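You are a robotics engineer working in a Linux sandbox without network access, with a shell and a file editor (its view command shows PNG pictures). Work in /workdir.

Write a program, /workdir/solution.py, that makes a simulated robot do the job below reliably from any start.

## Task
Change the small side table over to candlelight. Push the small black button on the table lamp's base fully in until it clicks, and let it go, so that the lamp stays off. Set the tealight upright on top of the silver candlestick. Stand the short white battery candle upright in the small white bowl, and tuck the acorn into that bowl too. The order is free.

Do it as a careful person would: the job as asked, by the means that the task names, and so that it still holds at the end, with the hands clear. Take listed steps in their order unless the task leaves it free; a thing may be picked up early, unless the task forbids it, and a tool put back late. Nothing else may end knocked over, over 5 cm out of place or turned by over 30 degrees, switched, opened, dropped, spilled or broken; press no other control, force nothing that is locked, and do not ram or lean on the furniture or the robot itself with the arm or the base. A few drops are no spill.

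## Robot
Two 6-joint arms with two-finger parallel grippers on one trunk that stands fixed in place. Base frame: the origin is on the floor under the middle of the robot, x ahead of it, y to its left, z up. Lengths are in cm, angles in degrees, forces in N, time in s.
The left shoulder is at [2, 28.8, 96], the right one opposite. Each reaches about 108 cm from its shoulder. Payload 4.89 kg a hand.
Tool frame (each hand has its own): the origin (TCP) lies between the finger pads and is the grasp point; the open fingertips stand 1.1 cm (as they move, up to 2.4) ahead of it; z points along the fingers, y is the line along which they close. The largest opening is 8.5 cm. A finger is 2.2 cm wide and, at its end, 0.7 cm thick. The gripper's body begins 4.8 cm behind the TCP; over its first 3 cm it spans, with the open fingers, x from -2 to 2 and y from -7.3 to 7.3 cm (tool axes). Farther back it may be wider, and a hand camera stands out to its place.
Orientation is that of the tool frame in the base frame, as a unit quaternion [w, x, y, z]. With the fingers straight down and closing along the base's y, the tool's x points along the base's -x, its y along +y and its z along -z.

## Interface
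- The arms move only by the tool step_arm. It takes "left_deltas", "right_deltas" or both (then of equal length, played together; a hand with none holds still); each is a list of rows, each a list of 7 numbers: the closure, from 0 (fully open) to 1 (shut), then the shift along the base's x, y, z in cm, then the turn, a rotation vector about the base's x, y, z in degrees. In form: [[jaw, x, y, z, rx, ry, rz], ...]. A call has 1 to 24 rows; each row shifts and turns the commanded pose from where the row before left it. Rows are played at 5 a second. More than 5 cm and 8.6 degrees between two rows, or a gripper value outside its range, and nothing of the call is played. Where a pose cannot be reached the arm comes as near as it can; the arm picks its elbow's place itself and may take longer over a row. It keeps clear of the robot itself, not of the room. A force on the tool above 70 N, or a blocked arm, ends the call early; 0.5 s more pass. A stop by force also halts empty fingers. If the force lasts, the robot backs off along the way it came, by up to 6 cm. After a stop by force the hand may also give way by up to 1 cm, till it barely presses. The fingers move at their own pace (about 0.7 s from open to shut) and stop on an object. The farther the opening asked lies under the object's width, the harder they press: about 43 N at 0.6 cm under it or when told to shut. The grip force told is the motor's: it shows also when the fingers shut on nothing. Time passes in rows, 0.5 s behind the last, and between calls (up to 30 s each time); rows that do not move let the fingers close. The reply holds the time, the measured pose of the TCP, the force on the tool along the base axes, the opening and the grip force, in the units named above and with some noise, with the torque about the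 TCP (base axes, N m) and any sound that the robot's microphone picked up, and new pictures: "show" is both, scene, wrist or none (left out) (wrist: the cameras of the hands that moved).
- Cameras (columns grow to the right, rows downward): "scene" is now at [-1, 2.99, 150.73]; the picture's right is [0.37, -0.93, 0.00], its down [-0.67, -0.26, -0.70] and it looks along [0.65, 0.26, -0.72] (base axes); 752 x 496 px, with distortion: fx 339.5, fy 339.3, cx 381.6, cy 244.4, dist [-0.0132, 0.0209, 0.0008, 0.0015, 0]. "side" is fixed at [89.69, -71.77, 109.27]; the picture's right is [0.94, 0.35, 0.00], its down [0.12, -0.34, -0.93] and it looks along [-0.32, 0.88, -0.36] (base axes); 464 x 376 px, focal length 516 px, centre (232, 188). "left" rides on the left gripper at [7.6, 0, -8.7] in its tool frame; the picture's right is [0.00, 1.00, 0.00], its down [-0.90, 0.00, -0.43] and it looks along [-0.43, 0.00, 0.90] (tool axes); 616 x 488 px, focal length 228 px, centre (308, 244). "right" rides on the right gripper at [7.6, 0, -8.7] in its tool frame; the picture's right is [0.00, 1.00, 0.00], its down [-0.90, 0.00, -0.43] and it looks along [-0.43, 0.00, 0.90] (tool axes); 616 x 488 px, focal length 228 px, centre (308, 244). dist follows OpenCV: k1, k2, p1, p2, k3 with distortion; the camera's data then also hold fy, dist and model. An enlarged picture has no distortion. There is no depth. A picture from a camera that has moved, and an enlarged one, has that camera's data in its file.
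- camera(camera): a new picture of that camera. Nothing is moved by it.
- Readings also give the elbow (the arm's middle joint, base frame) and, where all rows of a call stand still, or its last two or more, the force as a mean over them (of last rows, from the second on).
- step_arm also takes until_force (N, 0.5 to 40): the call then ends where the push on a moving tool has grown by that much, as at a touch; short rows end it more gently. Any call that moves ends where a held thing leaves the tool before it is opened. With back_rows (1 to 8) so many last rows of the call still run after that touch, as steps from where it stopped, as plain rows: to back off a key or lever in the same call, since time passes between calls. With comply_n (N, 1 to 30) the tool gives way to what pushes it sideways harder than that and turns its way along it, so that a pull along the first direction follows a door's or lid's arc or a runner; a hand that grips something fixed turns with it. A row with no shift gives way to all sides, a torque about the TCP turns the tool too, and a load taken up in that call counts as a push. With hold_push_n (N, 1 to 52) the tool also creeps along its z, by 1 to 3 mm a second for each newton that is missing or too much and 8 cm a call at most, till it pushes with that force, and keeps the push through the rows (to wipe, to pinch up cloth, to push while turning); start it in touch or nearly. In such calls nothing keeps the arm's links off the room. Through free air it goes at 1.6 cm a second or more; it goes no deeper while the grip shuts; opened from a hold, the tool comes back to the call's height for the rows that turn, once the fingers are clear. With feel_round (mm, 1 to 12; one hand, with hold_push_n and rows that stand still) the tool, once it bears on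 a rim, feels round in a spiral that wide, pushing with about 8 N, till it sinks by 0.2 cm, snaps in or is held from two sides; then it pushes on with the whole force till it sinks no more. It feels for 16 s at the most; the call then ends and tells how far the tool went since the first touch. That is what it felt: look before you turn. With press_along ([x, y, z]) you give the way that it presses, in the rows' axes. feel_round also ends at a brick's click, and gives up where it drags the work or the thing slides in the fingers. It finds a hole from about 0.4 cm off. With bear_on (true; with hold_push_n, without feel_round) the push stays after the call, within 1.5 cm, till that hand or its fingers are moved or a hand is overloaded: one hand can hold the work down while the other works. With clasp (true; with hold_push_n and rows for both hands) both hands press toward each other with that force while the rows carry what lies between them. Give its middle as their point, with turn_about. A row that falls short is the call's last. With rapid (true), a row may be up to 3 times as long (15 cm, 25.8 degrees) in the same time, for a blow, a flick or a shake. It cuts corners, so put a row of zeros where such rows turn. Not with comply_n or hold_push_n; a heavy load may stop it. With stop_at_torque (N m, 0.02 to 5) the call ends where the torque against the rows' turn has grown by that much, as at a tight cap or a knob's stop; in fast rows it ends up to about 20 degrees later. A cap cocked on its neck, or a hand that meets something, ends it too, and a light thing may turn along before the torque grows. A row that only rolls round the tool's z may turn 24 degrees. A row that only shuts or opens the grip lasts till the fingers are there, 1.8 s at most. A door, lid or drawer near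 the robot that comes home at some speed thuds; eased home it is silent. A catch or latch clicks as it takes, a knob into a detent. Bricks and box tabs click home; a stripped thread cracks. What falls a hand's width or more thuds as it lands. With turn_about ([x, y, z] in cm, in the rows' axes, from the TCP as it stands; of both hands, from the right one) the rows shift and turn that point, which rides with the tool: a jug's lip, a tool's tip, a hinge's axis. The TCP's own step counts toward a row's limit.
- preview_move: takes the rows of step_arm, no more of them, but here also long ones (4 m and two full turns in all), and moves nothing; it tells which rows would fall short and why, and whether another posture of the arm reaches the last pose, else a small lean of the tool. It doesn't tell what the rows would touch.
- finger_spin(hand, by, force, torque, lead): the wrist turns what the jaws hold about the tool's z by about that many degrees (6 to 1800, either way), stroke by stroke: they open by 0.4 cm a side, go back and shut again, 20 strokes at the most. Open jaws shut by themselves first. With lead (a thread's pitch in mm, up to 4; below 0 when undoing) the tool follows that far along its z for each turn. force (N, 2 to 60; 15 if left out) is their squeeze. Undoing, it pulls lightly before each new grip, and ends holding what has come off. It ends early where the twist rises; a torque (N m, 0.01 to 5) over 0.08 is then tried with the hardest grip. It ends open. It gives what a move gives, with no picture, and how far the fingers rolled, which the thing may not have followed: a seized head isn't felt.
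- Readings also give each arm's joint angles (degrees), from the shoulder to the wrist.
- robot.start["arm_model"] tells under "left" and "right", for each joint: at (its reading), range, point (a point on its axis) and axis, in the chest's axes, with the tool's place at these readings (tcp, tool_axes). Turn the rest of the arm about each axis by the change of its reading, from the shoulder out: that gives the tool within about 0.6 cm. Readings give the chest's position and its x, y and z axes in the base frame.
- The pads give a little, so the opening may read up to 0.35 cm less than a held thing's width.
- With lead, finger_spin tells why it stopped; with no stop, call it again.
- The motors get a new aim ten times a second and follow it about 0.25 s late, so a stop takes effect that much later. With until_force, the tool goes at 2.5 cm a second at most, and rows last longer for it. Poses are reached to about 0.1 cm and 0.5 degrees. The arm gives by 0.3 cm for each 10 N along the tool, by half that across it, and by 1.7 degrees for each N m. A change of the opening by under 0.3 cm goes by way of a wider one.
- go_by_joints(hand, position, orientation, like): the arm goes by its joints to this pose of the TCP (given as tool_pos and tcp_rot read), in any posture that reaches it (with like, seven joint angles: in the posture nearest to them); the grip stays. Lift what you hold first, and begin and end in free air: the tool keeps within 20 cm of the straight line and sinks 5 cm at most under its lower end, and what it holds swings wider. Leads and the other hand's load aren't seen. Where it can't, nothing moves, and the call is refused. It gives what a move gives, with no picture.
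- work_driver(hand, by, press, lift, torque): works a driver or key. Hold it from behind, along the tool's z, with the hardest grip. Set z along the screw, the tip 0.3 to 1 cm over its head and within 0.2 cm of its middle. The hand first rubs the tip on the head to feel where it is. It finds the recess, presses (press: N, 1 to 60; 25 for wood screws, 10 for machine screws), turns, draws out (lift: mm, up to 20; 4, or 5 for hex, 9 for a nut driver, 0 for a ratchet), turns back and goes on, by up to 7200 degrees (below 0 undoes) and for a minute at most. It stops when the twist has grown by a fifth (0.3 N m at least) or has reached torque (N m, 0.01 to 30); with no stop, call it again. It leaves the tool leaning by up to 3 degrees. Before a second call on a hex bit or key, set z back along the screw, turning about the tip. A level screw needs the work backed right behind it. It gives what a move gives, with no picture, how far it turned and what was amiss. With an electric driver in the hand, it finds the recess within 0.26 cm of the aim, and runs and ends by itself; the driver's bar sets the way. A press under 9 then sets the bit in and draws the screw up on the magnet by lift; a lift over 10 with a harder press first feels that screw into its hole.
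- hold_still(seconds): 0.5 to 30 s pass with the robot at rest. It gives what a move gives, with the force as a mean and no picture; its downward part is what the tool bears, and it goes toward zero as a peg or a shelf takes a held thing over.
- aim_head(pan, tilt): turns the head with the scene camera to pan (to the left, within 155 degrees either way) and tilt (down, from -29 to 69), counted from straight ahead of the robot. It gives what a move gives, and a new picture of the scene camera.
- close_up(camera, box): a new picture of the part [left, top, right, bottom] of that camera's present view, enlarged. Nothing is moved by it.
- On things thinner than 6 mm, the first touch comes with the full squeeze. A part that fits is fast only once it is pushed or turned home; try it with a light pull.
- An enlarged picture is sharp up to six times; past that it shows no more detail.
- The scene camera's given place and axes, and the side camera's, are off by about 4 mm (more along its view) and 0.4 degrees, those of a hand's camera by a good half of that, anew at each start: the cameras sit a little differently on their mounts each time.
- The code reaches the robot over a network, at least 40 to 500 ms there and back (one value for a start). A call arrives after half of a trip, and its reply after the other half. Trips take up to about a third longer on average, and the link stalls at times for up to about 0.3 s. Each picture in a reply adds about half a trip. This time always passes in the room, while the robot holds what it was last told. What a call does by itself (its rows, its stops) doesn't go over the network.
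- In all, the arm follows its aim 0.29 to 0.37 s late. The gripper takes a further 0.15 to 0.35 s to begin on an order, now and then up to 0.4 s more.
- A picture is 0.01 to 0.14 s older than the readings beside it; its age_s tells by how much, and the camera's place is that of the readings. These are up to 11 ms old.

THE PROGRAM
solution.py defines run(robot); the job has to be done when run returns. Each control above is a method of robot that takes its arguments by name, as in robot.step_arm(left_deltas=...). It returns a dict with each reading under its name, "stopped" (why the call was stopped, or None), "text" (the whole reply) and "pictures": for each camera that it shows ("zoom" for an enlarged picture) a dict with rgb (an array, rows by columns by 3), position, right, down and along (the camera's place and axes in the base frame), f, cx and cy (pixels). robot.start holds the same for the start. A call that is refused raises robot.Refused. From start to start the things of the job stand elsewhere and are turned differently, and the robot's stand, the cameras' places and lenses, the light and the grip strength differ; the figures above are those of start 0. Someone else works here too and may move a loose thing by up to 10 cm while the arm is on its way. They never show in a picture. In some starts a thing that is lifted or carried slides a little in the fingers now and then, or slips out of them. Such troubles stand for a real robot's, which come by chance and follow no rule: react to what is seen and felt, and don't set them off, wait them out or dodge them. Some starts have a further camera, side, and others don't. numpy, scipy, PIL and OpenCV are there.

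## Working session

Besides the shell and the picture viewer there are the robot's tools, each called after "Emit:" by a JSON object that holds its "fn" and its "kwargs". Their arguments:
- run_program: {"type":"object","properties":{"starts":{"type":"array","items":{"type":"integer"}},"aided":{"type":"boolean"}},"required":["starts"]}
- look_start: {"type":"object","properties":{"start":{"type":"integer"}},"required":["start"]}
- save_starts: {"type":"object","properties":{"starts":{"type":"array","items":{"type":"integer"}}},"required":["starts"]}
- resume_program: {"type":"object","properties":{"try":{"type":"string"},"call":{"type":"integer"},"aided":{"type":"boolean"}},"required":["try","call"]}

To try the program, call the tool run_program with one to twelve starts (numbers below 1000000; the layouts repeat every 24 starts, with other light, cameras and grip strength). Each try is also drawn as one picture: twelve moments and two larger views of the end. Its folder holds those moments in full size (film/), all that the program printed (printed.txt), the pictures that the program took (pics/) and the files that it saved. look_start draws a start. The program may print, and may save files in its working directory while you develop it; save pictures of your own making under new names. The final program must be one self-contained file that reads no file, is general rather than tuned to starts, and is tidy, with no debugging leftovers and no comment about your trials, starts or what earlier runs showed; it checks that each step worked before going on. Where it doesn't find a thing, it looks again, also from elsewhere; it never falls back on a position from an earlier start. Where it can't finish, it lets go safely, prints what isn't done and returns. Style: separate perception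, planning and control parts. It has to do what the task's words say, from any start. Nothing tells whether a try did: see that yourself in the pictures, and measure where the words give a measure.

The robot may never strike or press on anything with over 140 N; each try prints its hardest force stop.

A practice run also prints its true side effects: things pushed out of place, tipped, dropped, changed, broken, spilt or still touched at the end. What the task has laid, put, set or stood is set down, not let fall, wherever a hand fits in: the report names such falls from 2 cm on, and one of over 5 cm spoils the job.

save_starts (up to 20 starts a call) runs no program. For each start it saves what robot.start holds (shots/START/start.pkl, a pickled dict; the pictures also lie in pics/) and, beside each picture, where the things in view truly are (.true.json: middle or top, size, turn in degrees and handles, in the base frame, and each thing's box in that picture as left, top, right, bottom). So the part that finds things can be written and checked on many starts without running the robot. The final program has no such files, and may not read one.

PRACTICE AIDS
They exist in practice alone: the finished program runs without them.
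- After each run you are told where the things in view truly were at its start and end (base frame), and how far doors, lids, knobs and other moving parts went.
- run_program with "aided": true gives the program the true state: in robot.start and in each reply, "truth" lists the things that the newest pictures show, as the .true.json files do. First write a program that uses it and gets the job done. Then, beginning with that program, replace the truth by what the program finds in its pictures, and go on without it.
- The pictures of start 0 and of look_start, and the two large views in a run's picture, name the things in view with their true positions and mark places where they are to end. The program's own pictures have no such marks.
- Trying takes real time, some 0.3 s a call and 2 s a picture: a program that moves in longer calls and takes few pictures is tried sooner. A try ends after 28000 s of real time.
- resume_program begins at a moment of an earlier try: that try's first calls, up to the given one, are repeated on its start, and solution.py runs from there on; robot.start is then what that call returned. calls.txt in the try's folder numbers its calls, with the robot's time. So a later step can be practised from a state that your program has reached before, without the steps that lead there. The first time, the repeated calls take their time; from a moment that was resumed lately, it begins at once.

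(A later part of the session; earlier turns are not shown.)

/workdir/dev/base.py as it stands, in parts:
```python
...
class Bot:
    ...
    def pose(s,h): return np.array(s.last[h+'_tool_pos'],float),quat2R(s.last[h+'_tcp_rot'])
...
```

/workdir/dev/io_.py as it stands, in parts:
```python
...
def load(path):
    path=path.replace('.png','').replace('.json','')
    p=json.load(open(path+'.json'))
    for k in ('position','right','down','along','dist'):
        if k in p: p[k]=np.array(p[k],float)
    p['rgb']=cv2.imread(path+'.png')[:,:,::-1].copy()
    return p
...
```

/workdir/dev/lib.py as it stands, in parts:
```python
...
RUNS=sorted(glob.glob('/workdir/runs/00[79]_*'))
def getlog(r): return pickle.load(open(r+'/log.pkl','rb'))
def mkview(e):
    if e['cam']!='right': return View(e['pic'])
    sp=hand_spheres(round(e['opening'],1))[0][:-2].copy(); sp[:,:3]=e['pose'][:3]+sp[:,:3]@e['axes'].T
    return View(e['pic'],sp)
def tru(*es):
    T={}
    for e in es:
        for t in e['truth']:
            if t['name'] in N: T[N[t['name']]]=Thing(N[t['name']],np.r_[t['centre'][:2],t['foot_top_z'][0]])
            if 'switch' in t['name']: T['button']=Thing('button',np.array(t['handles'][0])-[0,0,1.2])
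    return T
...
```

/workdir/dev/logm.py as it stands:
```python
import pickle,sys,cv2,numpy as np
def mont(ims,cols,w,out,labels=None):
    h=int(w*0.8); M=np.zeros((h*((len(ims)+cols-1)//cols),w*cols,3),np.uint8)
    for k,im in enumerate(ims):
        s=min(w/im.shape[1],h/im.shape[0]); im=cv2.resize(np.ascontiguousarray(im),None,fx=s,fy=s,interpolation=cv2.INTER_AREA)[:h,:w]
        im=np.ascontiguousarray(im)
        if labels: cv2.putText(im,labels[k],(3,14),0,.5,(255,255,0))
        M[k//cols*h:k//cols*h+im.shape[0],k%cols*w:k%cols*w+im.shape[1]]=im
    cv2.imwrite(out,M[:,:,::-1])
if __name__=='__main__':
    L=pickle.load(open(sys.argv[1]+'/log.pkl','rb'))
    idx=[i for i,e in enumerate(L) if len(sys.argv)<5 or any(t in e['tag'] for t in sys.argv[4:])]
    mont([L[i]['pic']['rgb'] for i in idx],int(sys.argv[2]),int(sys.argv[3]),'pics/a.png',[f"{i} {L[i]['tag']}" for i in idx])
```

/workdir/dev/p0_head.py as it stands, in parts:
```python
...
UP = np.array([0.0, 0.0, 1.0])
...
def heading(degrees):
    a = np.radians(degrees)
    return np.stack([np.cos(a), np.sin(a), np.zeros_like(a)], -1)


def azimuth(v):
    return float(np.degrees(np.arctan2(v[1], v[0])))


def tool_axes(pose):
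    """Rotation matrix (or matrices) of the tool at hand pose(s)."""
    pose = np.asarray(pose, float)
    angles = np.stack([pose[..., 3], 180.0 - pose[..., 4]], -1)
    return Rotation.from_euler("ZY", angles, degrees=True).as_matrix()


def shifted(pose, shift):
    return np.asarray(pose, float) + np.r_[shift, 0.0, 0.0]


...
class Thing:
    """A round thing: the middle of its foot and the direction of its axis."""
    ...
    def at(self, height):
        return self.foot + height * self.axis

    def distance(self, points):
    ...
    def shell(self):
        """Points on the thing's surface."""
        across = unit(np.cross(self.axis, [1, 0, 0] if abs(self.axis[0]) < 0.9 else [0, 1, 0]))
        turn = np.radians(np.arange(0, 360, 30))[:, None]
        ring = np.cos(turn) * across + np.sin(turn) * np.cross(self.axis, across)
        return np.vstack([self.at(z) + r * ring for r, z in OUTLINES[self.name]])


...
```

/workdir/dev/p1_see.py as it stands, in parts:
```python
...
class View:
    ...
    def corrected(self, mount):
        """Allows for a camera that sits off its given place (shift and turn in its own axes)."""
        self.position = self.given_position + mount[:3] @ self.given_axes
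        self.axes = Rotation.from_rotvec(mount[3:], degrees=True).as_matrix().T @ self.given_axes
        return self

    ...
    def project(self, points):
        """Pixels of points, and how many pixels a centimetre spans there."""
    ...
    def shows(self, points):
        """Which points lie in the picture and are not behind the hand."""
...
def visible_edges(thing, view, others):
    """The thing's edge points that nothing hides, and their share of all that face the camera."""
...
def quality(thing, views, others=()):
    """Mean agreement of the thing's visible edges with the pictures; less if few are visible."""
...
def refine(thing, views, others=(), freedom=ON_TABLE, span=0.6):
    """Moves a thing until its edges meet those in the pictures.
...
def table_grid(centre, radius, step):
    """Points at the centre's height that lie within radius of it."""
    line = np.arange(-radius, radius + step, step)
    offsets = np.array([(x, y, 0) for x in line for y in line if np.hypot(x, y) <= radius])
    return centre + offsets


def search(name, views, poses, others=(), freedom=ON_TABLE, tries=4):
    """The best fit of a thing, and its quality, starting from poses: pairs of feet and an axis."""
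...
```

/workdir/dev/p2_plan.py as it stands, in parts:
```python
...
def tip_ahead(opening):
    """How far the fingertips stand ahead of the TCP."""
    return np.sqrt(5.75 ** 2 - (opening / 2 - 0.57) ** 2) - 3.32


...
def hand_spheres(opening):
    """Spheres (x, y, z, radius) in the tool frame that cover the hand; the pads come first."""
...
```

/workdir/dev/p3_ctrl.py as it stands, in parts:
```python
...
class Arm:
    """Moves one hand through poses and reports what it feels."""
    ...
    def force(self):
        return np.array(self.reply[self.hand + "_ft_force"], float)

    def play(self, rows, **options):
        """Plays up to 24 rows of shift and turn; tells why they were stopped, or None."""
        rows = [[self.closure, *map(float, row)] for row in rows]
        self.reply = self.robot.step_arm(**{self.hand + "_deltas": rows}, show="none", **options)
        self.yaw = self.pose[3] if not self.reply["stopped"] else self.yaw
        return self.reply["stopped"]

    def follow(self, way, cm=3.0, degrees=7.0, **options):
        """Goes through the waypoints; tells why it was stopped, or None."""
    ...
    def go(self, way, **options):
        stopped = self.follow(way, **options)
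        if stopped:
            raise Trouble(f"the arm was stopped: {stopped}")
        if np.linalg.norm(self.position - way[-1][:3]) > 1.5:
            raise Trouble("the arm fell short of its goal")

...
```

View /workdir/pics/a.png

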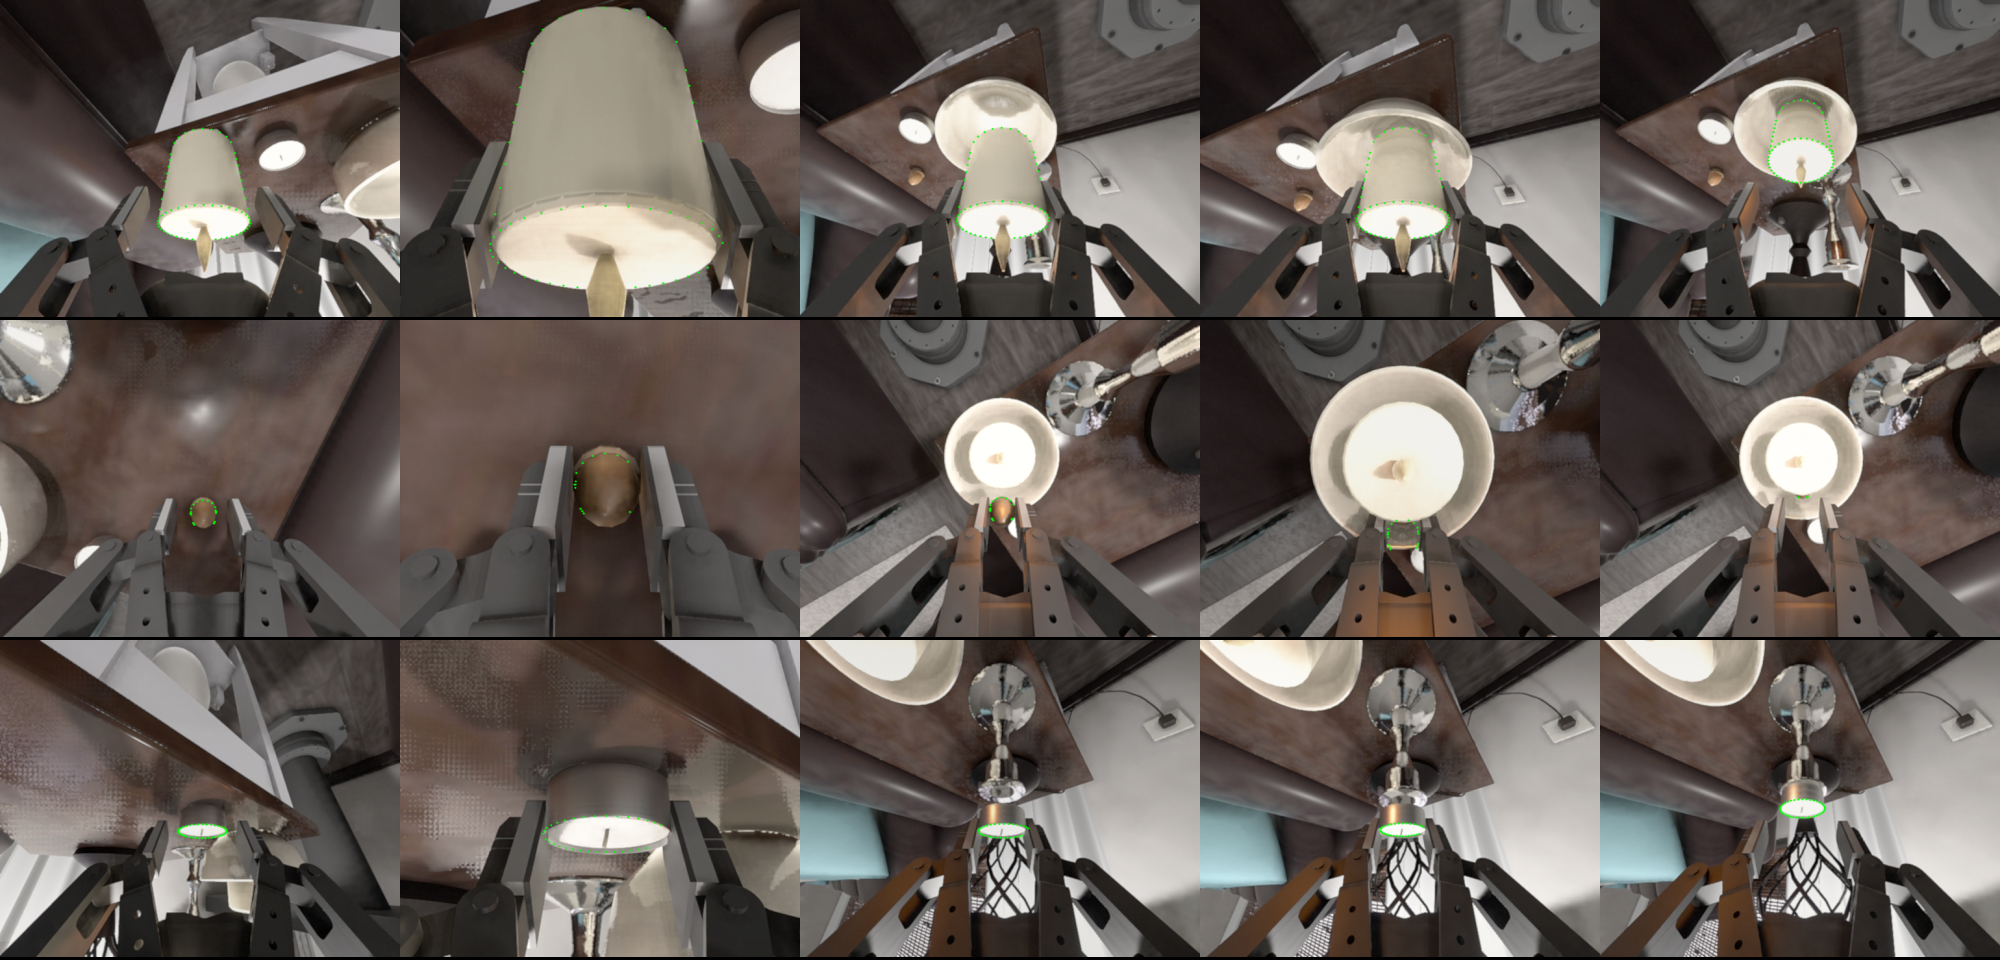

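```bash
cd /workdir/dev; cat > t7.py <<'EOF'
from lib import *
M=pickle.load(open('mounts.pkl','rb'))
res={}
for r in RUNS[::2]:
    L=getlog(r)
    for i,e in enumerate(L):
        if e['cam']!='right' or e['tag'].split()[0] not in('survey','above','at','over','done'): continue
        T=tru(*L[:6],*L[:i+1]); T.pop('button',0); v=mkview(e).corrected(M[r])
        for n in T:
            o=[x for x in T.values() if x.name!=n]
            sh=visible_edges(T[n],v,o)[3]
            if T[n].foot[2]>61.05: continue
            if sh>0.4:
                f=refine(T[n],[v],o,span=0.4); res.setdefault(n,[[],[]])[0].append((round(quality(f,[v],o),2),round(float(np.linalg.norm(f.foot-T[n].foot)),2),round(float(sh),1),e['tag']))
            if i%2==0:
                g=table_grid(T[n].foot,13,LOOKS[n].step); g=g[np.linalg.norm(g-T[n].foot,axis=1)>3]
                f,q=search(n,[v],[(g,UP)],o)
                if f is not None and np.linalg.norm(f.foot-T[n].foot)>1.5: res.setdefault(n,[[],[]])[1].append((round(q,2),e['tag']))
for n,(a,b) in res.items():
    print(n,len(a),'true lowest',sorted(a)[:7],'\n   worst err',sorted(a,key=lambda x:-x[1])[:5],'\n   false highest',sorted(b)[::-1][:6])
EOF
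time python3 t7.py 2>&1 | grep -v Warn
cat > t8.py <<'EOF'
from lib import *
ims=[]
for r in RUNS:
    L=getlog(r); T=tru(*L[:6]); lamp=T['lamp']; s=''
    for e in (L[0],L[-2]):
        v=mkview(e); g=v.rgb.mean(2)
        def val(P):
            px=v.project(P)[0].round().astype(int); ok=v.shows(P); return np.median(g[px[ok,1],px[ok,0]]) if ok.any() else -1
        a=azimuth(v.position-lamp.foot)
        out=np.vstack([lamp.at(z)+20*heading(a+np.arange(-50,51,5.)) for z in (44,48,52,56)])
        ins=np.vstack([lamp.at(z)+19*heading(a+180+np.arange(-40,41,5.)) for z in (52,55,58)])
        tab=np.vstack([lamp.foot+rr*heading(a+np.arange(-60,61,5.)) for rr in (9.5,11)])
        s+=f' out {val(out):.0f} in {val(ins):.0f} table {val(tab):.0f} all {np.median(g):.0f} |'
        if len(ims)<6: ims.append(v.rgb)
    print(r[-8:],s)
mont(ims,2,752,'/workdir/pics/a.png')
import pickle
P=np.array([[*(S:=pickle.load(open(f'../shots/{i}/start.pkl','rb')))['left_tool_pos'],*S['right_tool_pos'],*S['right_tcp_rot']] for i in range(40)]); print(P.min(0),P.max(0))
EOF
python3 t8.py
```

```text
tealight 72 true lowest [(0.8, 0.17, 0.5, 'done acorn'), (0.91, 0.05, 0.6, 'done acorn'), (0.91, 0.07, 1.0, 'survey'), (0.91, 0.08, 0.6, 'above acorn'), (0.93, 0.03, 1.0, 'survey'), (0.93, 0.05, 1.0, 'survey'), (0.93, 0.21, 1.0, 'at tealight')] 
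   worst err [(0.93, 0.21, 1.0, 'at tealight'), (0.97, 0.2, 1.0, 'at candle'), (0.97, 0.19, 1.0, 'over candle'), (0.97, 0.19, 1.0, 'done candle'), (0.97, 0.18, 1.0, 'over candle')] 
   false highest [(0.79, 'survey'), (0.77, 'survey'), (0.76, 'survey'), (0.73, 'above candle'), (0.72, 'above candle'), (0.69, 'above tealight')]
candlestick 49 true lowest [(0.25, 0.09, 0.5, 'done candle'), (0.28, 0.35, 0.5, 'at tealight'), (0.31, 0.44, 0.6, 'done candle'), (0.32, 0.39, 0.6, 'done candle'), (0.35, 0.08, 0.6, 'done candle'), (0.37, 0.73, 0.6, 'done candle'), (0.38, 0.1, 0.6, 'done candle')] 
   worst err [(0.37, 0.73, 0.6, 'done candle'), (0.31, 0.44, 0.6, 'done candle'), (0.32, 0.39, 0.6, 'done candle'), (0.28, 0.35, 0.5, 'at tealight'), (0.53, 0.33, 0.6, 'above tealight')] 
   false highest [(0.42, 'above tealight'), (0.4, 'done candle'), (0.36, 'above tealight'), (0.31, 'over tealight'), (0.3, 'survey'), (0.3, 'survey')]
candle 37 true lowest [(0.88, 0.07, 1.0, 'survey'), (0.89, 0.05, 1.0, 'survey'), (0.89, 0.08, 1.0, 'survey'), (0.89, 0.17, 1.0, 'at candle'), (0.9, 0.01, 1.0, 'at candle'), (0.91, 0.04, 1.0, 'at candle'), (0.91, 0.09, 1.0, 'survey')] 
   worst err [(0.91, 0.19, 1.0, 'survey'), (0.89, 0.17, 1.0, 'at candle'), (0.96, 0.16, 1.0, 'survey'), (0.96, 0.16, 1.0, 'survey'), (0.95, 0.16, 1.0, 'survey')] 
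   false highest [(0.44, 'survey'), (0.44, 'above candle'), (0.42, 'above candle'), (0.4, 'above candle'), (0.4, 'above candle'), (0.39, 'survey')]
acorn 56 true lowest [(0.63, 0.13, 0.5, 'at candle'), (0.64, 0.26, 0.5, 'at candle'), (0.7, 0.16, 0.4, 'above candle'), (0.75, 0.17, 0.5, 'above candle'), (0.76, 0.11, 0.5, 'above candle'), (0.76, 0.19, 0.8, 'over candle'), (0.77, 0.09, 0.7, 'above acorn')] 
   worst err [(0.78, 0.32, 0.8, 'over candle'), (0.82, 0.3, 0.8, 'done candle'), (0.64, 0.26, 0.5, 'at candle'), (0.8, 0.26, 0.7, 'survey'), (0.77, 0.24, 0.8, 'done candle')] 
   false highest [(0.61, 'survey'), (0.49, 'survey'), (0.44, 'survey'), (0.42, 'survey'), (0.42, 'survey'), (0.4, 'survey')]
bowl 83 true lowest [(0.13, 1.09, 0.5, 'at tealight'), (0.23, 0.53, 0.6, 'at tealight'), (0.39, 2.41, 0.6, 'at tealight'), (0.47, 1.7, 0.6, 'at tealight'), (0.81, 0.09, 0.4, 'done tealight'), (0.81, 0.1, 0.4, 'over tealight'), (0.84, 0.05, 0.8, 'above tealight')] 
   worst err [(0.39, 2.41, 0.6, 'at tealight'), (0.47, 1.7, 0.6, 'at tealight'), (0.13, 1.09, 0.5, 'at tealight'), (0.23, 0.53, 0.6, 'at tealight'), (0.97, 0.28, 0.7, 'above acorn')] 
   false highest [(0.57, 'above tealight'), (0.48, 'above tealight'), (0.4, 'over candle'), (0.4, 'done candle'), (0.39, 'at tealight'), (0.38, 'at candle')]
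lamp 68 true lowest [(0.51, 0.42, 0.6, 'done tealight'), (0.52, 0.07, 0.4, 'above acorn'), (0.53, 0.32, 0.6, 'done tealight'), (0.54, 0.23, 0.6, 'over tealight'), (0.55, 0.18, 0.5, 'above candle'), (0.55, 0.27, 0.6, 'done tealight'), (0.55, 0.29, 0.6, 'over tealight')] 
   worst err [(0.73, 0.87, 0.5, 'at tealight'), (0.77, 0.6, 0.5, 'above tealight'), (0.65, 0.55, 0.5, 'above candle'), (0.71, 0.53, 0.5, 'at tealight'), (0.68, 0.49, 0.7, 'survey')] 
   false highest [(0.69, 'above tealight'), (0.67, 'above tealight'), (0.63, 'above candle'), (0.59, 'above candle'), (0.54, 'above tealight'), (0.53, 'above tealight')]
7_start2  out 176 in 237 table 24 all 83 | out 102 in 93 table 13 all 71 |
7_start6  out 122 in 223 table 26 all 69 | out 88 in 83 table 13 all 61 |
_start10  out 148 in 234 table 19 all 77 | out 156 in 234 table 18 all 80 |
_start13  out 138 in 255 table 26 all 81 | out 105 in 102 table 16 all 75 |
_start17  out 153 in 245 table 26 all 84 | out 99 in 91 table 14 all 75 |
_start21  out 171 in 255 table 30 all 101 | out 122 in 116 table 18 all 85 |
_start23  out 110 in 231 table 23 all 77 | out 89 in 87 table 12 all 73 |
_start24  out 153 in 243 table 24 all 80 | out 102 in 93 table 13 all 61 |
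9_start3  out 184 in 255 table 20 all 94 | out 109 in 107 table 12 all 85 |
9_start5  out 254 in 255 table 44 all 139 | out 171 in 154 table 29 all 123 |
9_start8  out 168 in 254 table 31 all 87 | out 109 in 101 table 16 all 78 |
9_start9  out 129 in 223 table 22 all 73 | out 87 in 81 table 12 all 70 |
[ 35.6   13.12  89.52  53.   -33.38  88.96   0.     0.     1.     0.  ] [ 44.79  24.02  99.57  73.61 -14.74  99.87   0.     0.     1.     0.  ]
real	1m3.152s
user	0m59.420s
sys	0m4.060s
```

View /workdir/pics/a.png

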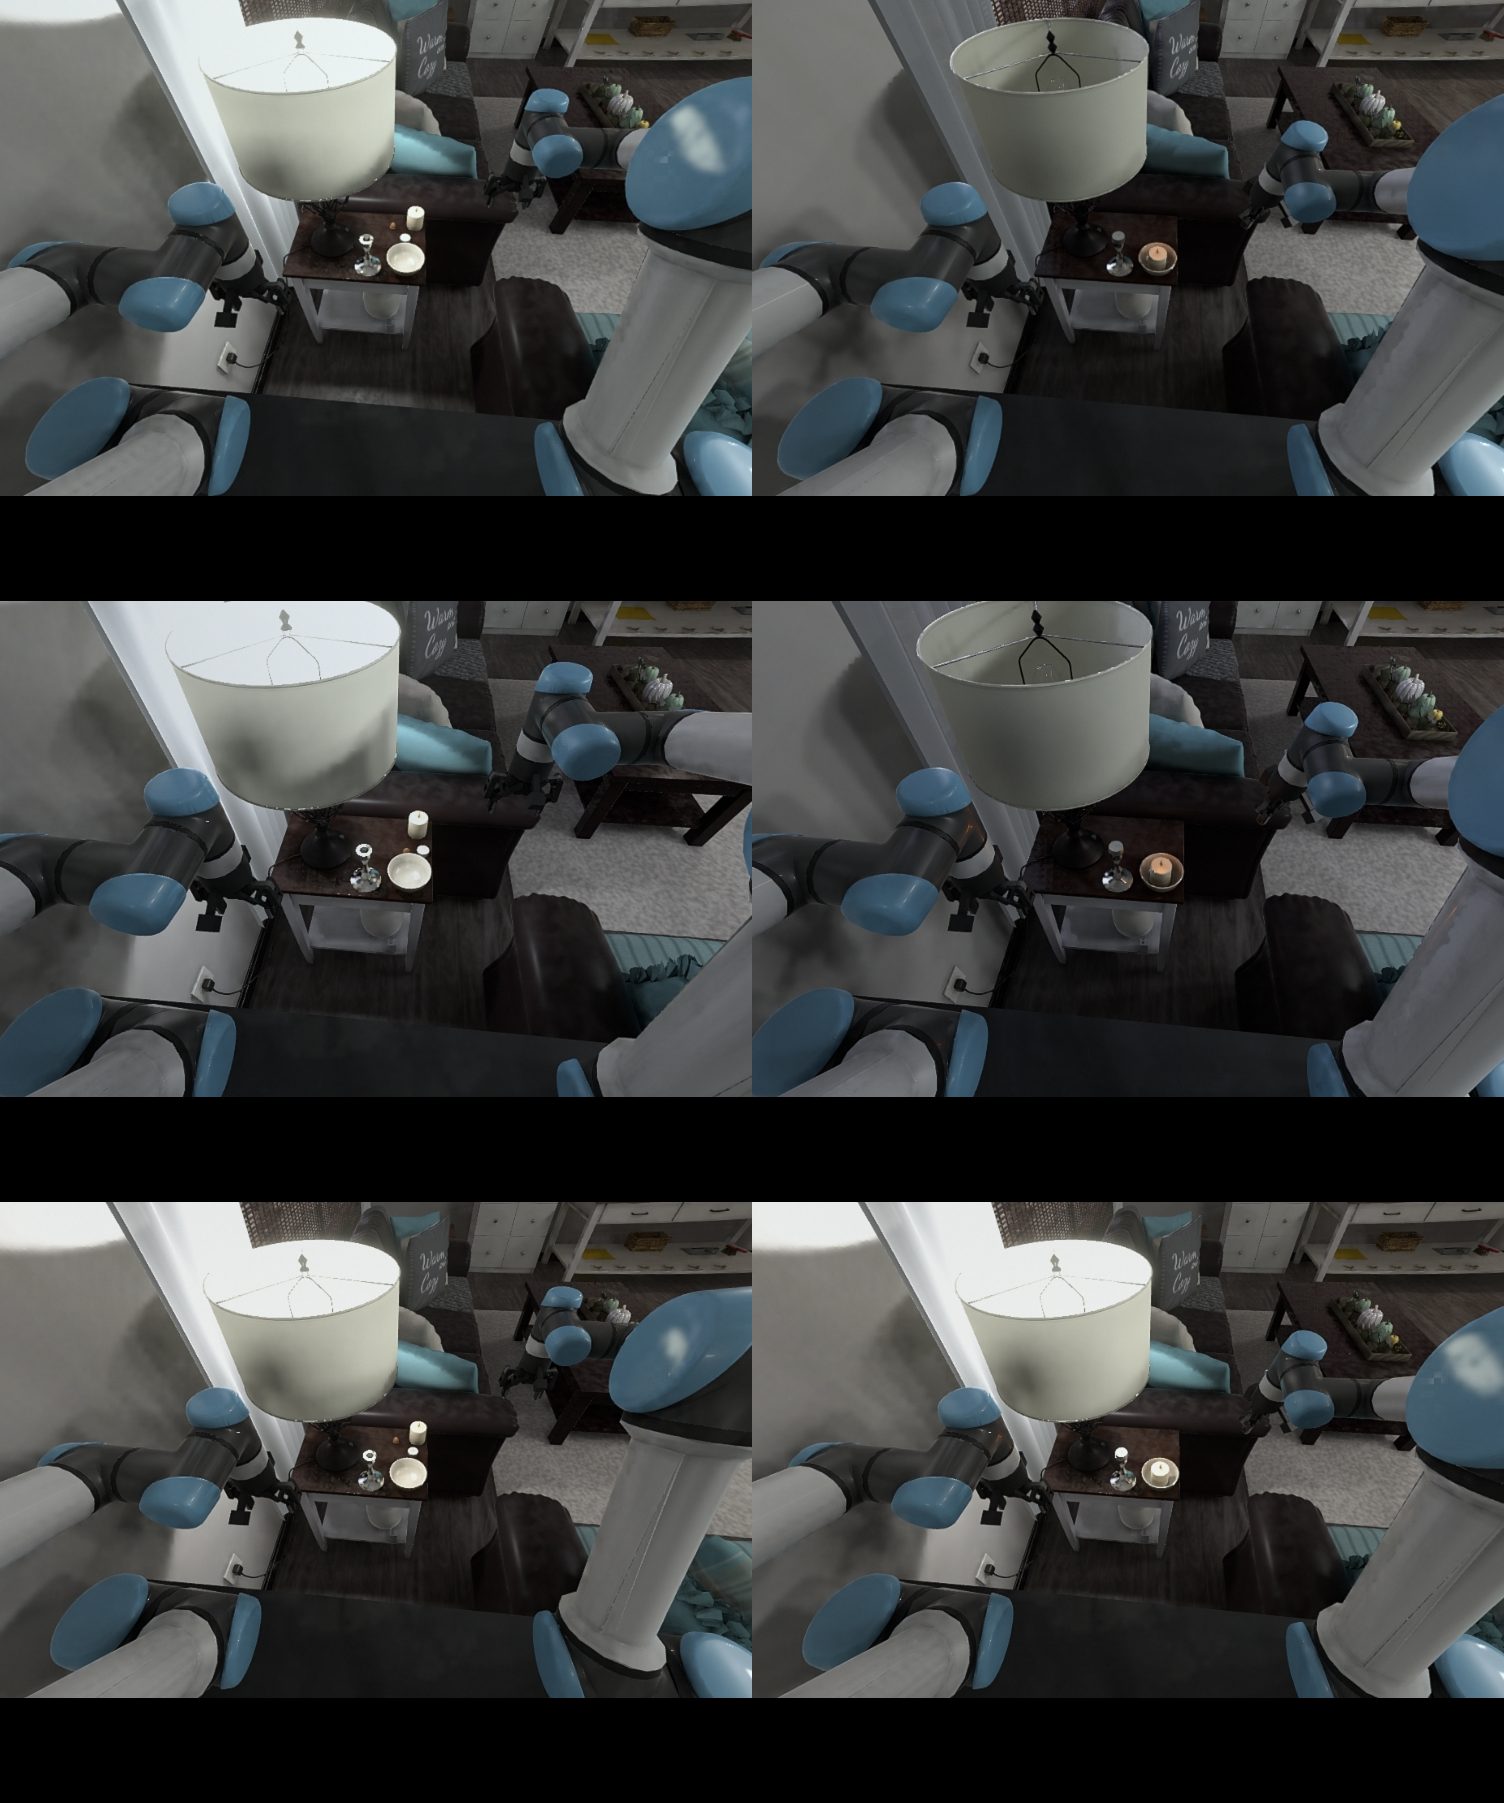

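```bash
cd /workdir; ls runs/009_start10 runs/009_start13; cat runs/009_start10/printed.txt; tail -32 runs/009_start10/calls.txt | cut -c1-260; echo; tail -24 runs/009_start13/calls.txt | cut -c1-260; python3 -c "
import pickle
L=pickle.load(open('runs/009_start10/log.pkl','rb'))
for e in L[-4:]: print(e['tag'],e.get('pose'),[t for t in e['truth'] if 'lamp' in t['name']])
"
```

```text
runs/009_start10:
calls.txt
film.png
log.pkl
printed.txt
solution.py

runs/009_start13:
calls.txt
film.png
log.pkl
printed.txt
solution.py
   slide [-0.01 -0.02 -0.3 ] 0
48 99.8 s step_arm
49 100.1 s camera
50 104.1 s step_arm
51 104.5 s camera
52 107.0 s step_arm
53 107.4 s close_up
54 113.6 s step_arm
55 118.0 s step_arm
56 118.3 s camera
57 119.9 s step_arm
58 120.3 s camera
59 122.8 s step_arm
60 125.2 s step_arm
61 126.6 s step_arm
62 126.9 s camera
63 128.7 s step_arm
64 131.3 s step_arm
65 134.1 s step_arm
66 134.4 s close_up
67 137.2 s step_arm
68 138.4 s step_arm
69 138.8 s close_up
70 142.7 s step_arm
71 144.5 s step_arm
72 146.2 s step_arm
73 148.0 s step_arm
74 149.7 s step_arm
75 151.1 s step_arm
76 153.1 s step_arm
77 156.6 s step_arm
78 157.0 s camera
79 157.6 s close_up

58 101.5 s step_arm
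59 101.6 s camera
60 103.8 s step_arm
61 105.7 s step_arm
62 106.8 s step_arm
63 106.9 s camera
64 108.3 s step_arm
65 110.6 s step_arm
66 113.2 s step_arm
67 113.2 s close_up
68 115.6 s step_arm
69 116.6 s step_arm
70 117.5 s step_arm
71 117.6 s close_up
72 121.1 s step_arm
73 122.6 s step_arm
74 124.1 s step_arm
75 125.7 s step_arm
76 127.2 s step_arm
77 128.3 s step_arm
78 130.0 s step_arm
79 133.3 s step_arm
80 133.4 s camera
81 133.5 s close_up
button far [72.49       13.42       73.98       95.20642549 44.84699389] [{'name': 'table lamp switch', 'centre': [71.9, 19.4, 64.3], 'handles': [[71.9, 19.4, 64.9]], 'moves': 'slides', 'axis': [0.0, 0.0, -1.0], 'now': -0.0, 'shut_open': [0.0, 0.3]}, {'name': 'table lamp', 'centre': [69.1, 24.0, 94.3], 'size': [41.6, 41.6, 66.6], 'yaw': 0.0, 'tilt': 0, 'foot_top_z': [61.0, 127.6]}]
button near [71.94       18.36       68.79       94.66340499 44.92090794] [{'name': 'table lamp switch', 'centre': [71.9, 19.4, 64.3], 'handles': [[71.9, 19.4, 64.9]], 'moves': 'slides', 'axis': [0.0, 0.0, -1.0], 'now': -0.0, 'shut_open': [0.0, 0.3]}, {'name': 'table lamp', 'centre': [69.1, 24.0, 94.3], 'size': [41.6, 41.6, 66.6], 'yaw': 0.0, 'tilt': 0, 'foot_top_z': [61.0, 127.6]}]
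end [ 62.09       -25.17        87.96        40.08070272  10.53526209] [{'name': 'table lamp switch', 'centre': [71.9, 19.4, 64.3], 'handles': [[71.9, 19.4, 64.9]], 'moves': 'slides', 'axis': [0.0, 0.0, -1.0], 'now': -0.0, 'shut_open': [0.0, 0.3]}, {'name': 'table lamp', 'centre': [69.1, 24.0, 94.3], 'size': [41.6, 41.6, 66.6], 'yaw': 0.0, 'tilt': 0, 'foot_top_z': [61.0, 127.6]}]
end [ 62.09       -25.17        87.96        40.08070272  10.53526209] [{'name': 'table lamp switch', 'centre': [71.9, 19.4, 64.3], 'handles': [[71.9, 19.4, 64.9]], 'moves': 'slides', 'axis': [0.0, 0.0, -1.0], 'now': -0.0, 'shut_open': [0.0, 0.3]}, {'name': 'table lamp', 'centre': [69.1, 24.0, 94.3], 'size': [41.6, 41.6, 66.6], 'yaw': 0.0, 'tilt': 0, 'foot_top_z': [61.0, 127.6]}]
```

```bash
cd /workdir; cp solution.py dev/aided_solution.py; cat dev/p0_head.py dev/p3_ctrl.py - > solution.py <<'EOF'
def run(robot):
    arm=Arm(robot,'right'); arm.closure=1.0; arm.yaw=95; g=arm.pose
    def rep(s):
        r=arm.reply; print(s,r['clock'],np.round(arm.position,2),arm.force,r.get('heard'),(r['stopped'] or '')[:150],[t['now'] for t in r['truth'] if 'switch' in t['name']])
    def lit():
        p=robot.camera(camera='scene')['pictures']['scene']['rgb']; print('  shade',np.median(p[45:80,240:360]))
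    arm.follow([shifted(g,[0,0,-2.3])],cm=0.15,until_force=2); rep('touch'); print(arm.reply['text'][:900]); lit()
    for k in range(10):
        arm.play([[0,0,-0.12,0,0,0],[0]*6,[0]*6,[0]*6]); rep('step'); lit()
        if arm.force[2]>7: break
    arm.go([g],cm=1); rep('up'); lit()
EOF
```

```text
(no output)
```

Emit:
{"fn": "resume_program", "kwargs": {"try": "009_start10", "call": 69, "aided": true}}

```text
start 10: the program ran to its end; ended at 155 s after 14 calls; force stops 0; side effects: none; picture: runs/010_start10/film.png
truly, at the start (base frame, cm): table lamp switch middle [71.9, 19.4, 64.3], slid to -0.0 (shut 0.0, open 0.3); tealight middle [72.2, -3.5, 61.8], turned -14.0 degrees; candlestick middle [59.0, 10.5, 68.0], turned 0.0 degrees; short battery candle middle [79.0, -5.0, 65.9], turned 0.0 degrees; acorn bowl top [60.0, -2.0, 61.4], turned 0.0 degrees; acorn middle [77.0, 3.0, 62.5], turned 0.0 degrees; small bowl middle [60.0, -2.0, 63.5], turned 0.0 degrees; table lamp middle [69.1, 24.0, 94.3], turned 0.0 degrees
truly, at the end (base frame, cm): table lamp switch middle [71.9, 19.4, 64.3], slid to -0.0 (shut 0.0, open 0.3); tealight middle [59.0, 10.5, 75.8], turned -67.0 degrees; candlestick middle [59.0, 10.5, 68.0], turned 0.0 degrees; short battery candle middle [59.5, -1.9, 66.3], turned 0.0 degrees; acorn bowl top [60.1, -2.0, 61.4], turned 0.0 degrees; acorn middle [63.5, -2.6, 64.0], turned 55.0 degrees; small bowl middle [60.1, -2.0, 63.5], turned 0.0 degrees; table lamp middle [69.1, 24.0, 94.3], turned 0.0 degrees; striped crock middle [68.8, 6.5, 27.9], turned 0.0 degrees
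truly, parts that move: table lamp switch slides from 0 (shut) to 3 (open) mm: -0 at the start, -0 to 2.8 on the way, -0 at the end
touch 140.9 [71.89 18.39 67.24] [0.4 0.1 1.5] click stopped in row 13 (right hand): the force on the tool changed by as much as was asked; the commanded pose now lies on the row's line, as far along as  [0.12]
clock: 140.9
left_tool_pos: [30.07, 27.93, 92.07]
left_tcp_rot: [0.0, 0.0, 1.0, 0.0]
left_ft_force: [0.1, 0.8, -0.6]
left_ft_torque: [-0.01, 0.01, -0.03]
left_opening: 8.5
left_grasp_force: 0.0
left_joint angles: [1.6, -29.7, 0.0, 144.8, 115.1, 90.0, 1.6]
left_elbow: [-14.98, 41.81, 133.12]
right_tool_pos: [71.89, 18.39, 67.24]
right_tcp_rot: [-0.259, 0.68, -0.625, -0.281]
right_ft_force: [0.4, 0.1, 1.5]
right_ft_torque: [0.04, 0.02, -0.02]
right_opening: 0.0
right_grasp_force: 33.2
right_joint angles: [23.1, 73.5, 0.0, 59.6, 150.5, 47.8, -64.9]
right_elbow: [43.26, -25.5, 108.06]
right joints allow a turn about the tool's z of: [240.0, -110.0]
chest position: [0.01, 0.0, 95.99]
chest axes: [[1.0, 0.0, 0.0], [0.0, 1.0, 0.0], [0.0, 0.0, 1.0]]
head pan, tilt: [4.9, 50.1]
heard: click
stopped in row 13 (right hand): the force on the tool changed by as much as was asked; the commanded pose n
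  shade 103.0
step 143.3 [71.89 18.39 67.19] [-1.   1.5  3.1] None  [0.17]
  shade 104.0
step 145.6 [71.92 18.39 67.08] [-0.7 -1.8  4.3] None  [0.27]
  shade 104.0
step 147.9 [71.97 18.44 67.07] [-2.5 -1.8  5.8] None  [0.28]
  shade 104.0
step 150.2 [71.96 18.43 67.07] [-1.   0.1  6.2] None  [0.28]
  shade 104.0
step 152.6 [71.97 18.42 67.06] [-2.2 -0.2 11.3] None  [0.28]
  shade 104.0
up 154.5 [71.89 18.37 68.12] [1.  0.  0.7] None  [-0.0]
  shade 104.0
```

```bash
cd /workdir; cat dev/p0_head.py dev/p3_ctrl.py - > solution.py <<'EOF'
def run(robot):
    arm=Arm(robot,'right'); arm.closure=1.0; arm.yaw=95; g=arm.pose
    def rep(s):
        r=arm.reply; print(s,r['clock'],np.round(arm.position,2),arm.force,r.get('heard'),(r['stopped'] or '')[150:600],[t['now'] for t in r.get('truth',[]) if 'switch' in t['name']])
    rep('start')
    for k in range(10):
        arm.play([[0,0,-0.12,0,0,0],[0]*6,[0]*6,[0]*6]); rep('step')
        if arm.force[2]>7: break
    arm.go([shifted(g,[0,0,1.5])],cm=1); rep('up')
    p=robot.camera(camera='scene')['pictures']['scene']['rgb']; print('  shade',np.median(p[45:80,240:360]))
EOF
```

```text
(no output)
```

Emit:
{"fn": "resume_program", "kwargs": {"try": "009_start10", "call": 70, "aided": true}}

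```text
start 10: the program ran to its end; ended at 150 s after 6 calls; force stops 0; side effects: none; picture: runs/011_start10/film.png
truly, at the start (base frame, cm): table lamp switch middle [71.9, 19.4, 64.3], slid to -0.0 (shut 0.0, open 0.3); tealight middle [72.2, -3.5, 61.8], turned -14.0 degrees; candlestick middle [59.0, 10.5, 68.0], turned 0.0 degrees; short battery candle middle [79.0, -5.0, 65.9], turned 0.0 degrees; acorn bowl top [60.0, -2.0, 61.4], turned 0.0 degrees; acorn middle [77.0, 3.0, 62.5], turned 0.0 degrees; small bowl middle [60.0, -2.0, 63.5], turned 0.0 degrees; table lamp middle [69.1, 24.0, 94.3], turned 0.0 degrees
truly, at the end (base frame, cm): table lamp switch middle [71.9, 19.4, 64.3], slid to -0.0 (shut 0.0, open 0.3); tealight middle [59.0, 10.5, 75.8], turned -67.0 degrees; candlestick middle [59.0, 10.5, 68.0], turned 0.0 degrees; short battery candle middle [59.5, -1.9, 66.3], turned 0.0 degrees; acorn middle [63.5, -2.6, 64.0], turned 55.0 degrees; small bowl middle [60.1, -2.0, 63.5], turned 0.0 degrees; table lamp middle [69.1, 24.0, 94.3], turned 0.0 degrees; striped crock middle [68.8, 6.5, 27.9], turned 0.0 degrees
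truly, parts that move: table lamp switch slides from 0 (shut) to 3 (open) mm: -0 at the start, -0 to 2.8 on the way, -0 at the end
start 140.9 [71.94 18.37 67.22] [0.7 0.6 1.7] click the tool got [0.1]
step 142.6 [71.94 18.37 67.17] [ 0.2 -0.2  2.3] None  [0.15]
step 144.4 [71.94 18.4  67.05] [-1.2 -0.8  3.9] None  [0.27]
step 146.1 [71.95 18.4  67.04] [-1.7 -2.4  4.6] None  [0.28]
step 147.9 [71.95 18.39 67.04] [-2.6 -0.3  7.2] None  [0.28]
up 149.2 [71.93 18.27 68.36] [-0.7 -0.1 -0.2] None  [-0.0]
  shade 101.0
```

View /workdir/runs/009_start10/film.png

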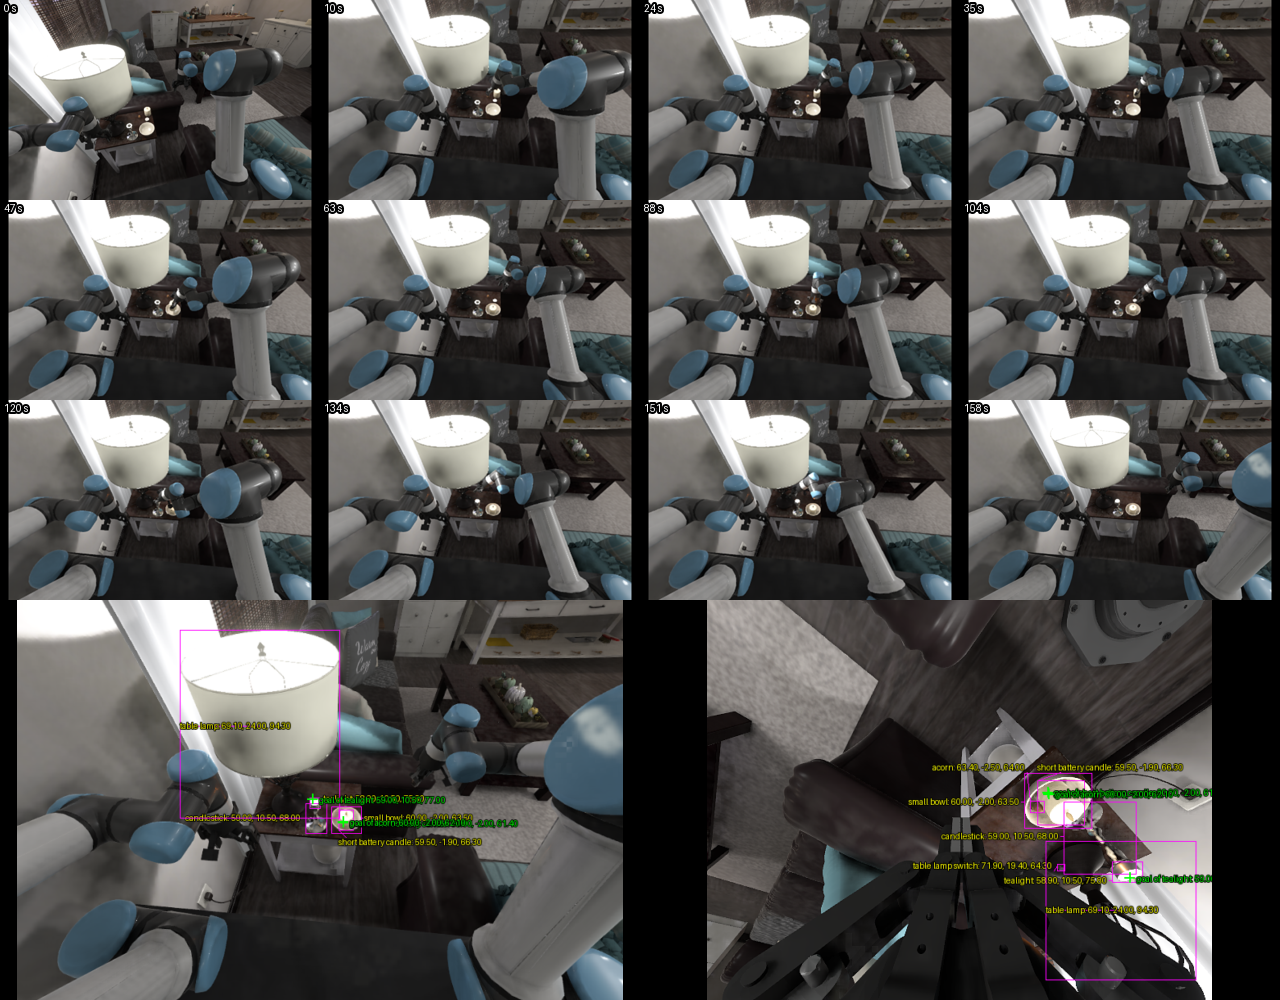

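```bash
cd /workdir/dev; cat > t9.py <<'EOF'
from lib import *
def pts(pose,op):
    sp,pads=hand_spheres(op); return pose[:3]+sp[:,:3]@tool_axes(pose).T,sp[:,3],pads
bowl=Thing('bowl',np.zeros(3))
for off in (0.5,0.2):
  candle=Thing('candle',np.array([-off,0,0.4]))
  print('offset',off)
  for lean in (-8,-11,-13,-16,-20):
    s=np.sin(np.radians(lean)); row=[]
    for rad in (4.2,4.3,4.4,4.5):
        foot=np.array([rad-off,0,1.5]); g=np.r_[0.,0,0,0,lean]; g[:3]=foot-tool_axes(g)@[0,0,tip_ahead(2.3)]+[1.3*s,0,.35+1.1*abs(s)]
        c=b=9
        for r in (0,1,2,3,4):
            P,R,_=pts(shifted(g,[0,0,r]),3.0); c=min(c,(candle.distance(P)-R).min()); b=min(b,(bowl.distance(P)-R).min())
        sh=Thing('acorn',foot).shell()
        row.append(f'r{rad}: c{c:+.2f} b{b:+.2f} lc{candle.distance(sh).min():+.2f} lb{bowl.distance(sh).min():+.2f}')
    print(lean,' | '.join(row))
candle=Thing('candle',np.zeros(3))
for lean in (0,10,20,30,35,45,-20,-45):
    print(lean,[round(float((candle.distance((x:=pts(np.r_[0,0,h,0,lean],6.0))[0][x[2]:])-x[1][x[2]:]).min()),2) for h in (5,5.5,6,6.5)])
EOF
python3 t9.py
```

```text
offset 0.5
-8 r4.2: c+0.35 b-0.19 lc-0.05 lb-0.14 | r4.3: c+0.40 b-0.26 lc+0.05 lb-0.18 | r4.4: c+0.50 b-0.35 lc+0.20 lb-0.21 | r4.5: c+0.60 b-0.47 lc+0.25 lb-0.21
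-11 r4.2: c+0.30 b-0.26 lc-0.05 lb-0.14 | r4.3: c+0.40 b-0.35 lc+0.05 lb-0.18 | r4.4: c+0.50 b-0.39 lc+0.20 lb-0.21 | r4.5: c+0.55 b-0.47 lc+0.25 lb-0.21
-13 r4.2: c+0.30 b-0.32 lc-0.05 lb-0.14 | r4.3: c+0.35 b-0.42 lc+0.05 lb-0.18 | r4.4: c+0.45 b-0.50 lc+0.20 lb-0.21 | r4.5: c+0.55 b-0.54 lc+0.25 lb-0.21
-16 r4.2: c+0.25 b-0.42 lc-0.05 lb-0.14 | r4.3: c+0.35 b-0.50 lc+0.05 lb-0.18 | r4.4: c+0.45 b-0.54 lc+0.20 lb-0.21 | r4.5: c+0.50 b-0.59 lc+0.25 lb-0.21
-20 r4.2: c+0.20 b-0.53 lc-0.05 lb-0.14 | r4.3: c+0.30 b-0.61 lc+0.05 lb-0.18 | r4.4: c+0.40 b-0.65 lc+0.20 lb-0.21 | r4.5: c+0.45 b-0.65 lc+0.25 lb-0.21
offset 0.2
-8 r4.2: c+0.35 b-0.47 lc-0.05 lb-0.21 | r4.3: c+0.40 b-0.54 lc+0.05 lb-0.18 | r4.4: c+0.50 b-0.62 lc+0.20 lb-0.22 | r4.5: c+0.60 b-0.58 lc+0.25 lb-0.22
-11 r4.2: c+0.30 b-0.47 lc-0.05 lb-0.21 | r4.3: c+0.40 b-0.53 lc+0.05 lb-0.18 | r4.4: c+0.50 b-0.58 lc+0.20 lb-0.22 | r4.5: c+0.55 b-0.62 lc+0.25 lb-0.22
-13 r4.2: c+0.30 b-0.54 lc-0.05 lb-0.21 | r4.3: c+0.35 b-0.59 lc+0.05 lb-0.18 | r4.4: c+0.45 b-0.60 lc+0.20 lb-0.22 | r4.5: c+0.55 b-0.61 lc+0.25 lb-0.22
-16 r4.2: c+0.25 b-0.59 lc-0.05 lb-0.21 | r4.3: c+0.35 b-0.60 lc+0.05 lb-0.18 | r4.4: c+0.45 b-0.60 lc+0.20 lb-0.22 | r4.5: c+0.50 b-0.60 lc+0.25 lb-0.22
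-20 r4.2: c+0.20 b-0.65 lc-0.05 lb-0.21 | r4.3: c+0.30 b-0.65 lc+0.05 lb-0.18 | r4.4: c+0.40 b-0.65 lc+0.20 lb-0.22 | r4.5: c+0.45 b-0.65 lc+0.25 lb-0.22
0 [0.13, 0.2, 0.22, 0.37]
10 [0.12, 0.15, 0.19, 0.34]
20 [0.15, 0.15, 0.2, 0.35]
30 [0.15, 0.15, 0.2, 0.36]
35 [0.15, 0.15, 0.19, 0.39]
45 [0.15, 0.15, 0.18, 0.36]
-20 [0.15, 0.15, 0.2, 0.35]
-45 [0.15, 0.15, 0.18, 0.36]
```

```bash
cd /workdir/dev; cat > t9.py <<'EOF'
from lib import *
def pts(pose,op):
    sp,pads=hand_spheres(op); return pose[:3]+sp[:,:3]@tool_axes(pose).T,sp[:,3],pads
bowl=Thing('bowl',np.zeros(3))
for off,fz,op in ((0.5,1.5,2.8),(0.5,1.9,2.8),(0.5,1.5,2.3)):
  candle=Thing('candle',np.array([-off,0,0.4]))
  print('offset',off,fz,op)
  for lean in (0,-3,-6,-9,-12):
    s=np.sin(np.radians(lean)); row=[]
    for sh in (0,-0.2,-0.4,-0.6):
        foot=np.array([4.3-off,0,fz]); g=np.r_[0.,0,0,0,lean]; g[:3]=foot-tool_axes(g)@[0,0,tip_ahead(2.3)]+[sh,0,.35+1.1*abs(s)]
        c=b=9
        for r in (0,1,2,3,4):
            P,R,_=pts(shifted(g,[0,0,r]),op); c=min(c,(candle.distance(P)-R).min()); b=min(b,(bowl.distance(P)-R).min())
        row.append(f'sh{sh}: c{c:+.2f} b{b:+.2f}')
    print(lean,' | '.join(row))
EOF
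python3 t9.py
```

```text
offset 0.5 1.5 2.8
0 sh0: c-0.15 b-0.35 | sh-0.2: c-0.30 b-0.22 | sh-0.4: c-0.45 b-0.11 | sh-0.6: c-0.70 b+0.06
-3 sh0: c+0.11 b-0.35 | sh-0.2: c-0.04 b-0.26 | sh-0.4: c-0.19 b-0.11 | sh-0.6: c-0.39 b+0.06
-6 sh0: c+0.35 b-0.45 | sh-0.2: c+0.20 b-0.22 | sh-0.4: c+0.05 b-0.08 | sh-0.6: c-0.12 b+0.04
-9 sh0: c+0.55 b-0.45 | sh-0.2: c+0.35 b-0.22 | sh-0.4: c+0.20 b-0.08 | sh-0.6: c+0.05 b+0.04
-12 sh0: c+0.55 b-0.54 | sh-0.2: c+0.40 b-0.42 | sh-0.4: c+0.20 b-0.22 | sh-0.6: c+0.05 b-0.04
offset 0.5 1.9 2.8
0 sh0: c-0.07 b-0.15 | sh-0.2: c-0.20 b-0.00 | sh-0.4: c-0.35 b+0.13 | sh-0.6: c-0.50 b+0.29
-3 sh0: c+0.15 b-0.15 | sh-0.2: c+0.00 b-0.04 | sh-0.4: c-0.15 b+0.13 | sh-0.6: c-0.30 b+0.29
-6 sh0: c+0.35 b-0.15 | sh-0.2: c+0.20 b-0.01 | sh-0.4: c+0.05 b+0.15 | sh-0.6: c-0.10 b+0.28
-9 sh0: c+0.55 b-0.15 | sh-0.2: c+0.35 b-0.01 | sh-0.4: c+0.20 b+0.13 | sh-0.6: c+0.05 b+0.28
-12 sh0: c+0.55 b-0.17 | sh-0.2: c+0.40 b-0.13 | sh-0.4: c+0.20 b-0.01 | sh-0.6: c+0.05 b+0.14
offset 0.5 1.5 2.3
0 sh0: c-0.25 b-0.29 | sh-0.2: c-0.40 b-0.19 | sh-0.4: c-0.60 b-0.02 | sh-0.6: c-0.80 b+0.13
-3 sh0: c+0.00 b-0.33 | sh-0.2: c-0.15 b-0.19 | sh-0.4: c-0.30 b-0.02 | sh-0.6: c-0.50 b+0.13
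-6 sh0: c+0.25 b-0.33 | sh-0.2: c+0.05 b-0.19 | sh-0.4: c-0.10 b-0.02 | sh-0.6: c-0.25 b+0.09
-9 sh0: c+0.45 b-0.33 | sh-0.2: c+0.25 b-0.19 | sh-0.4: c+0.10 b-0.07 | sh-0.6: c-0.10 b+0.09
-12 sh0: c+0.45 b-0.46 | sh-0.2: c+0.30 b-0.27 | sh-0.4: c+0.10 b-0.13 | sh-0.6: c-0.10 b+0.06
```

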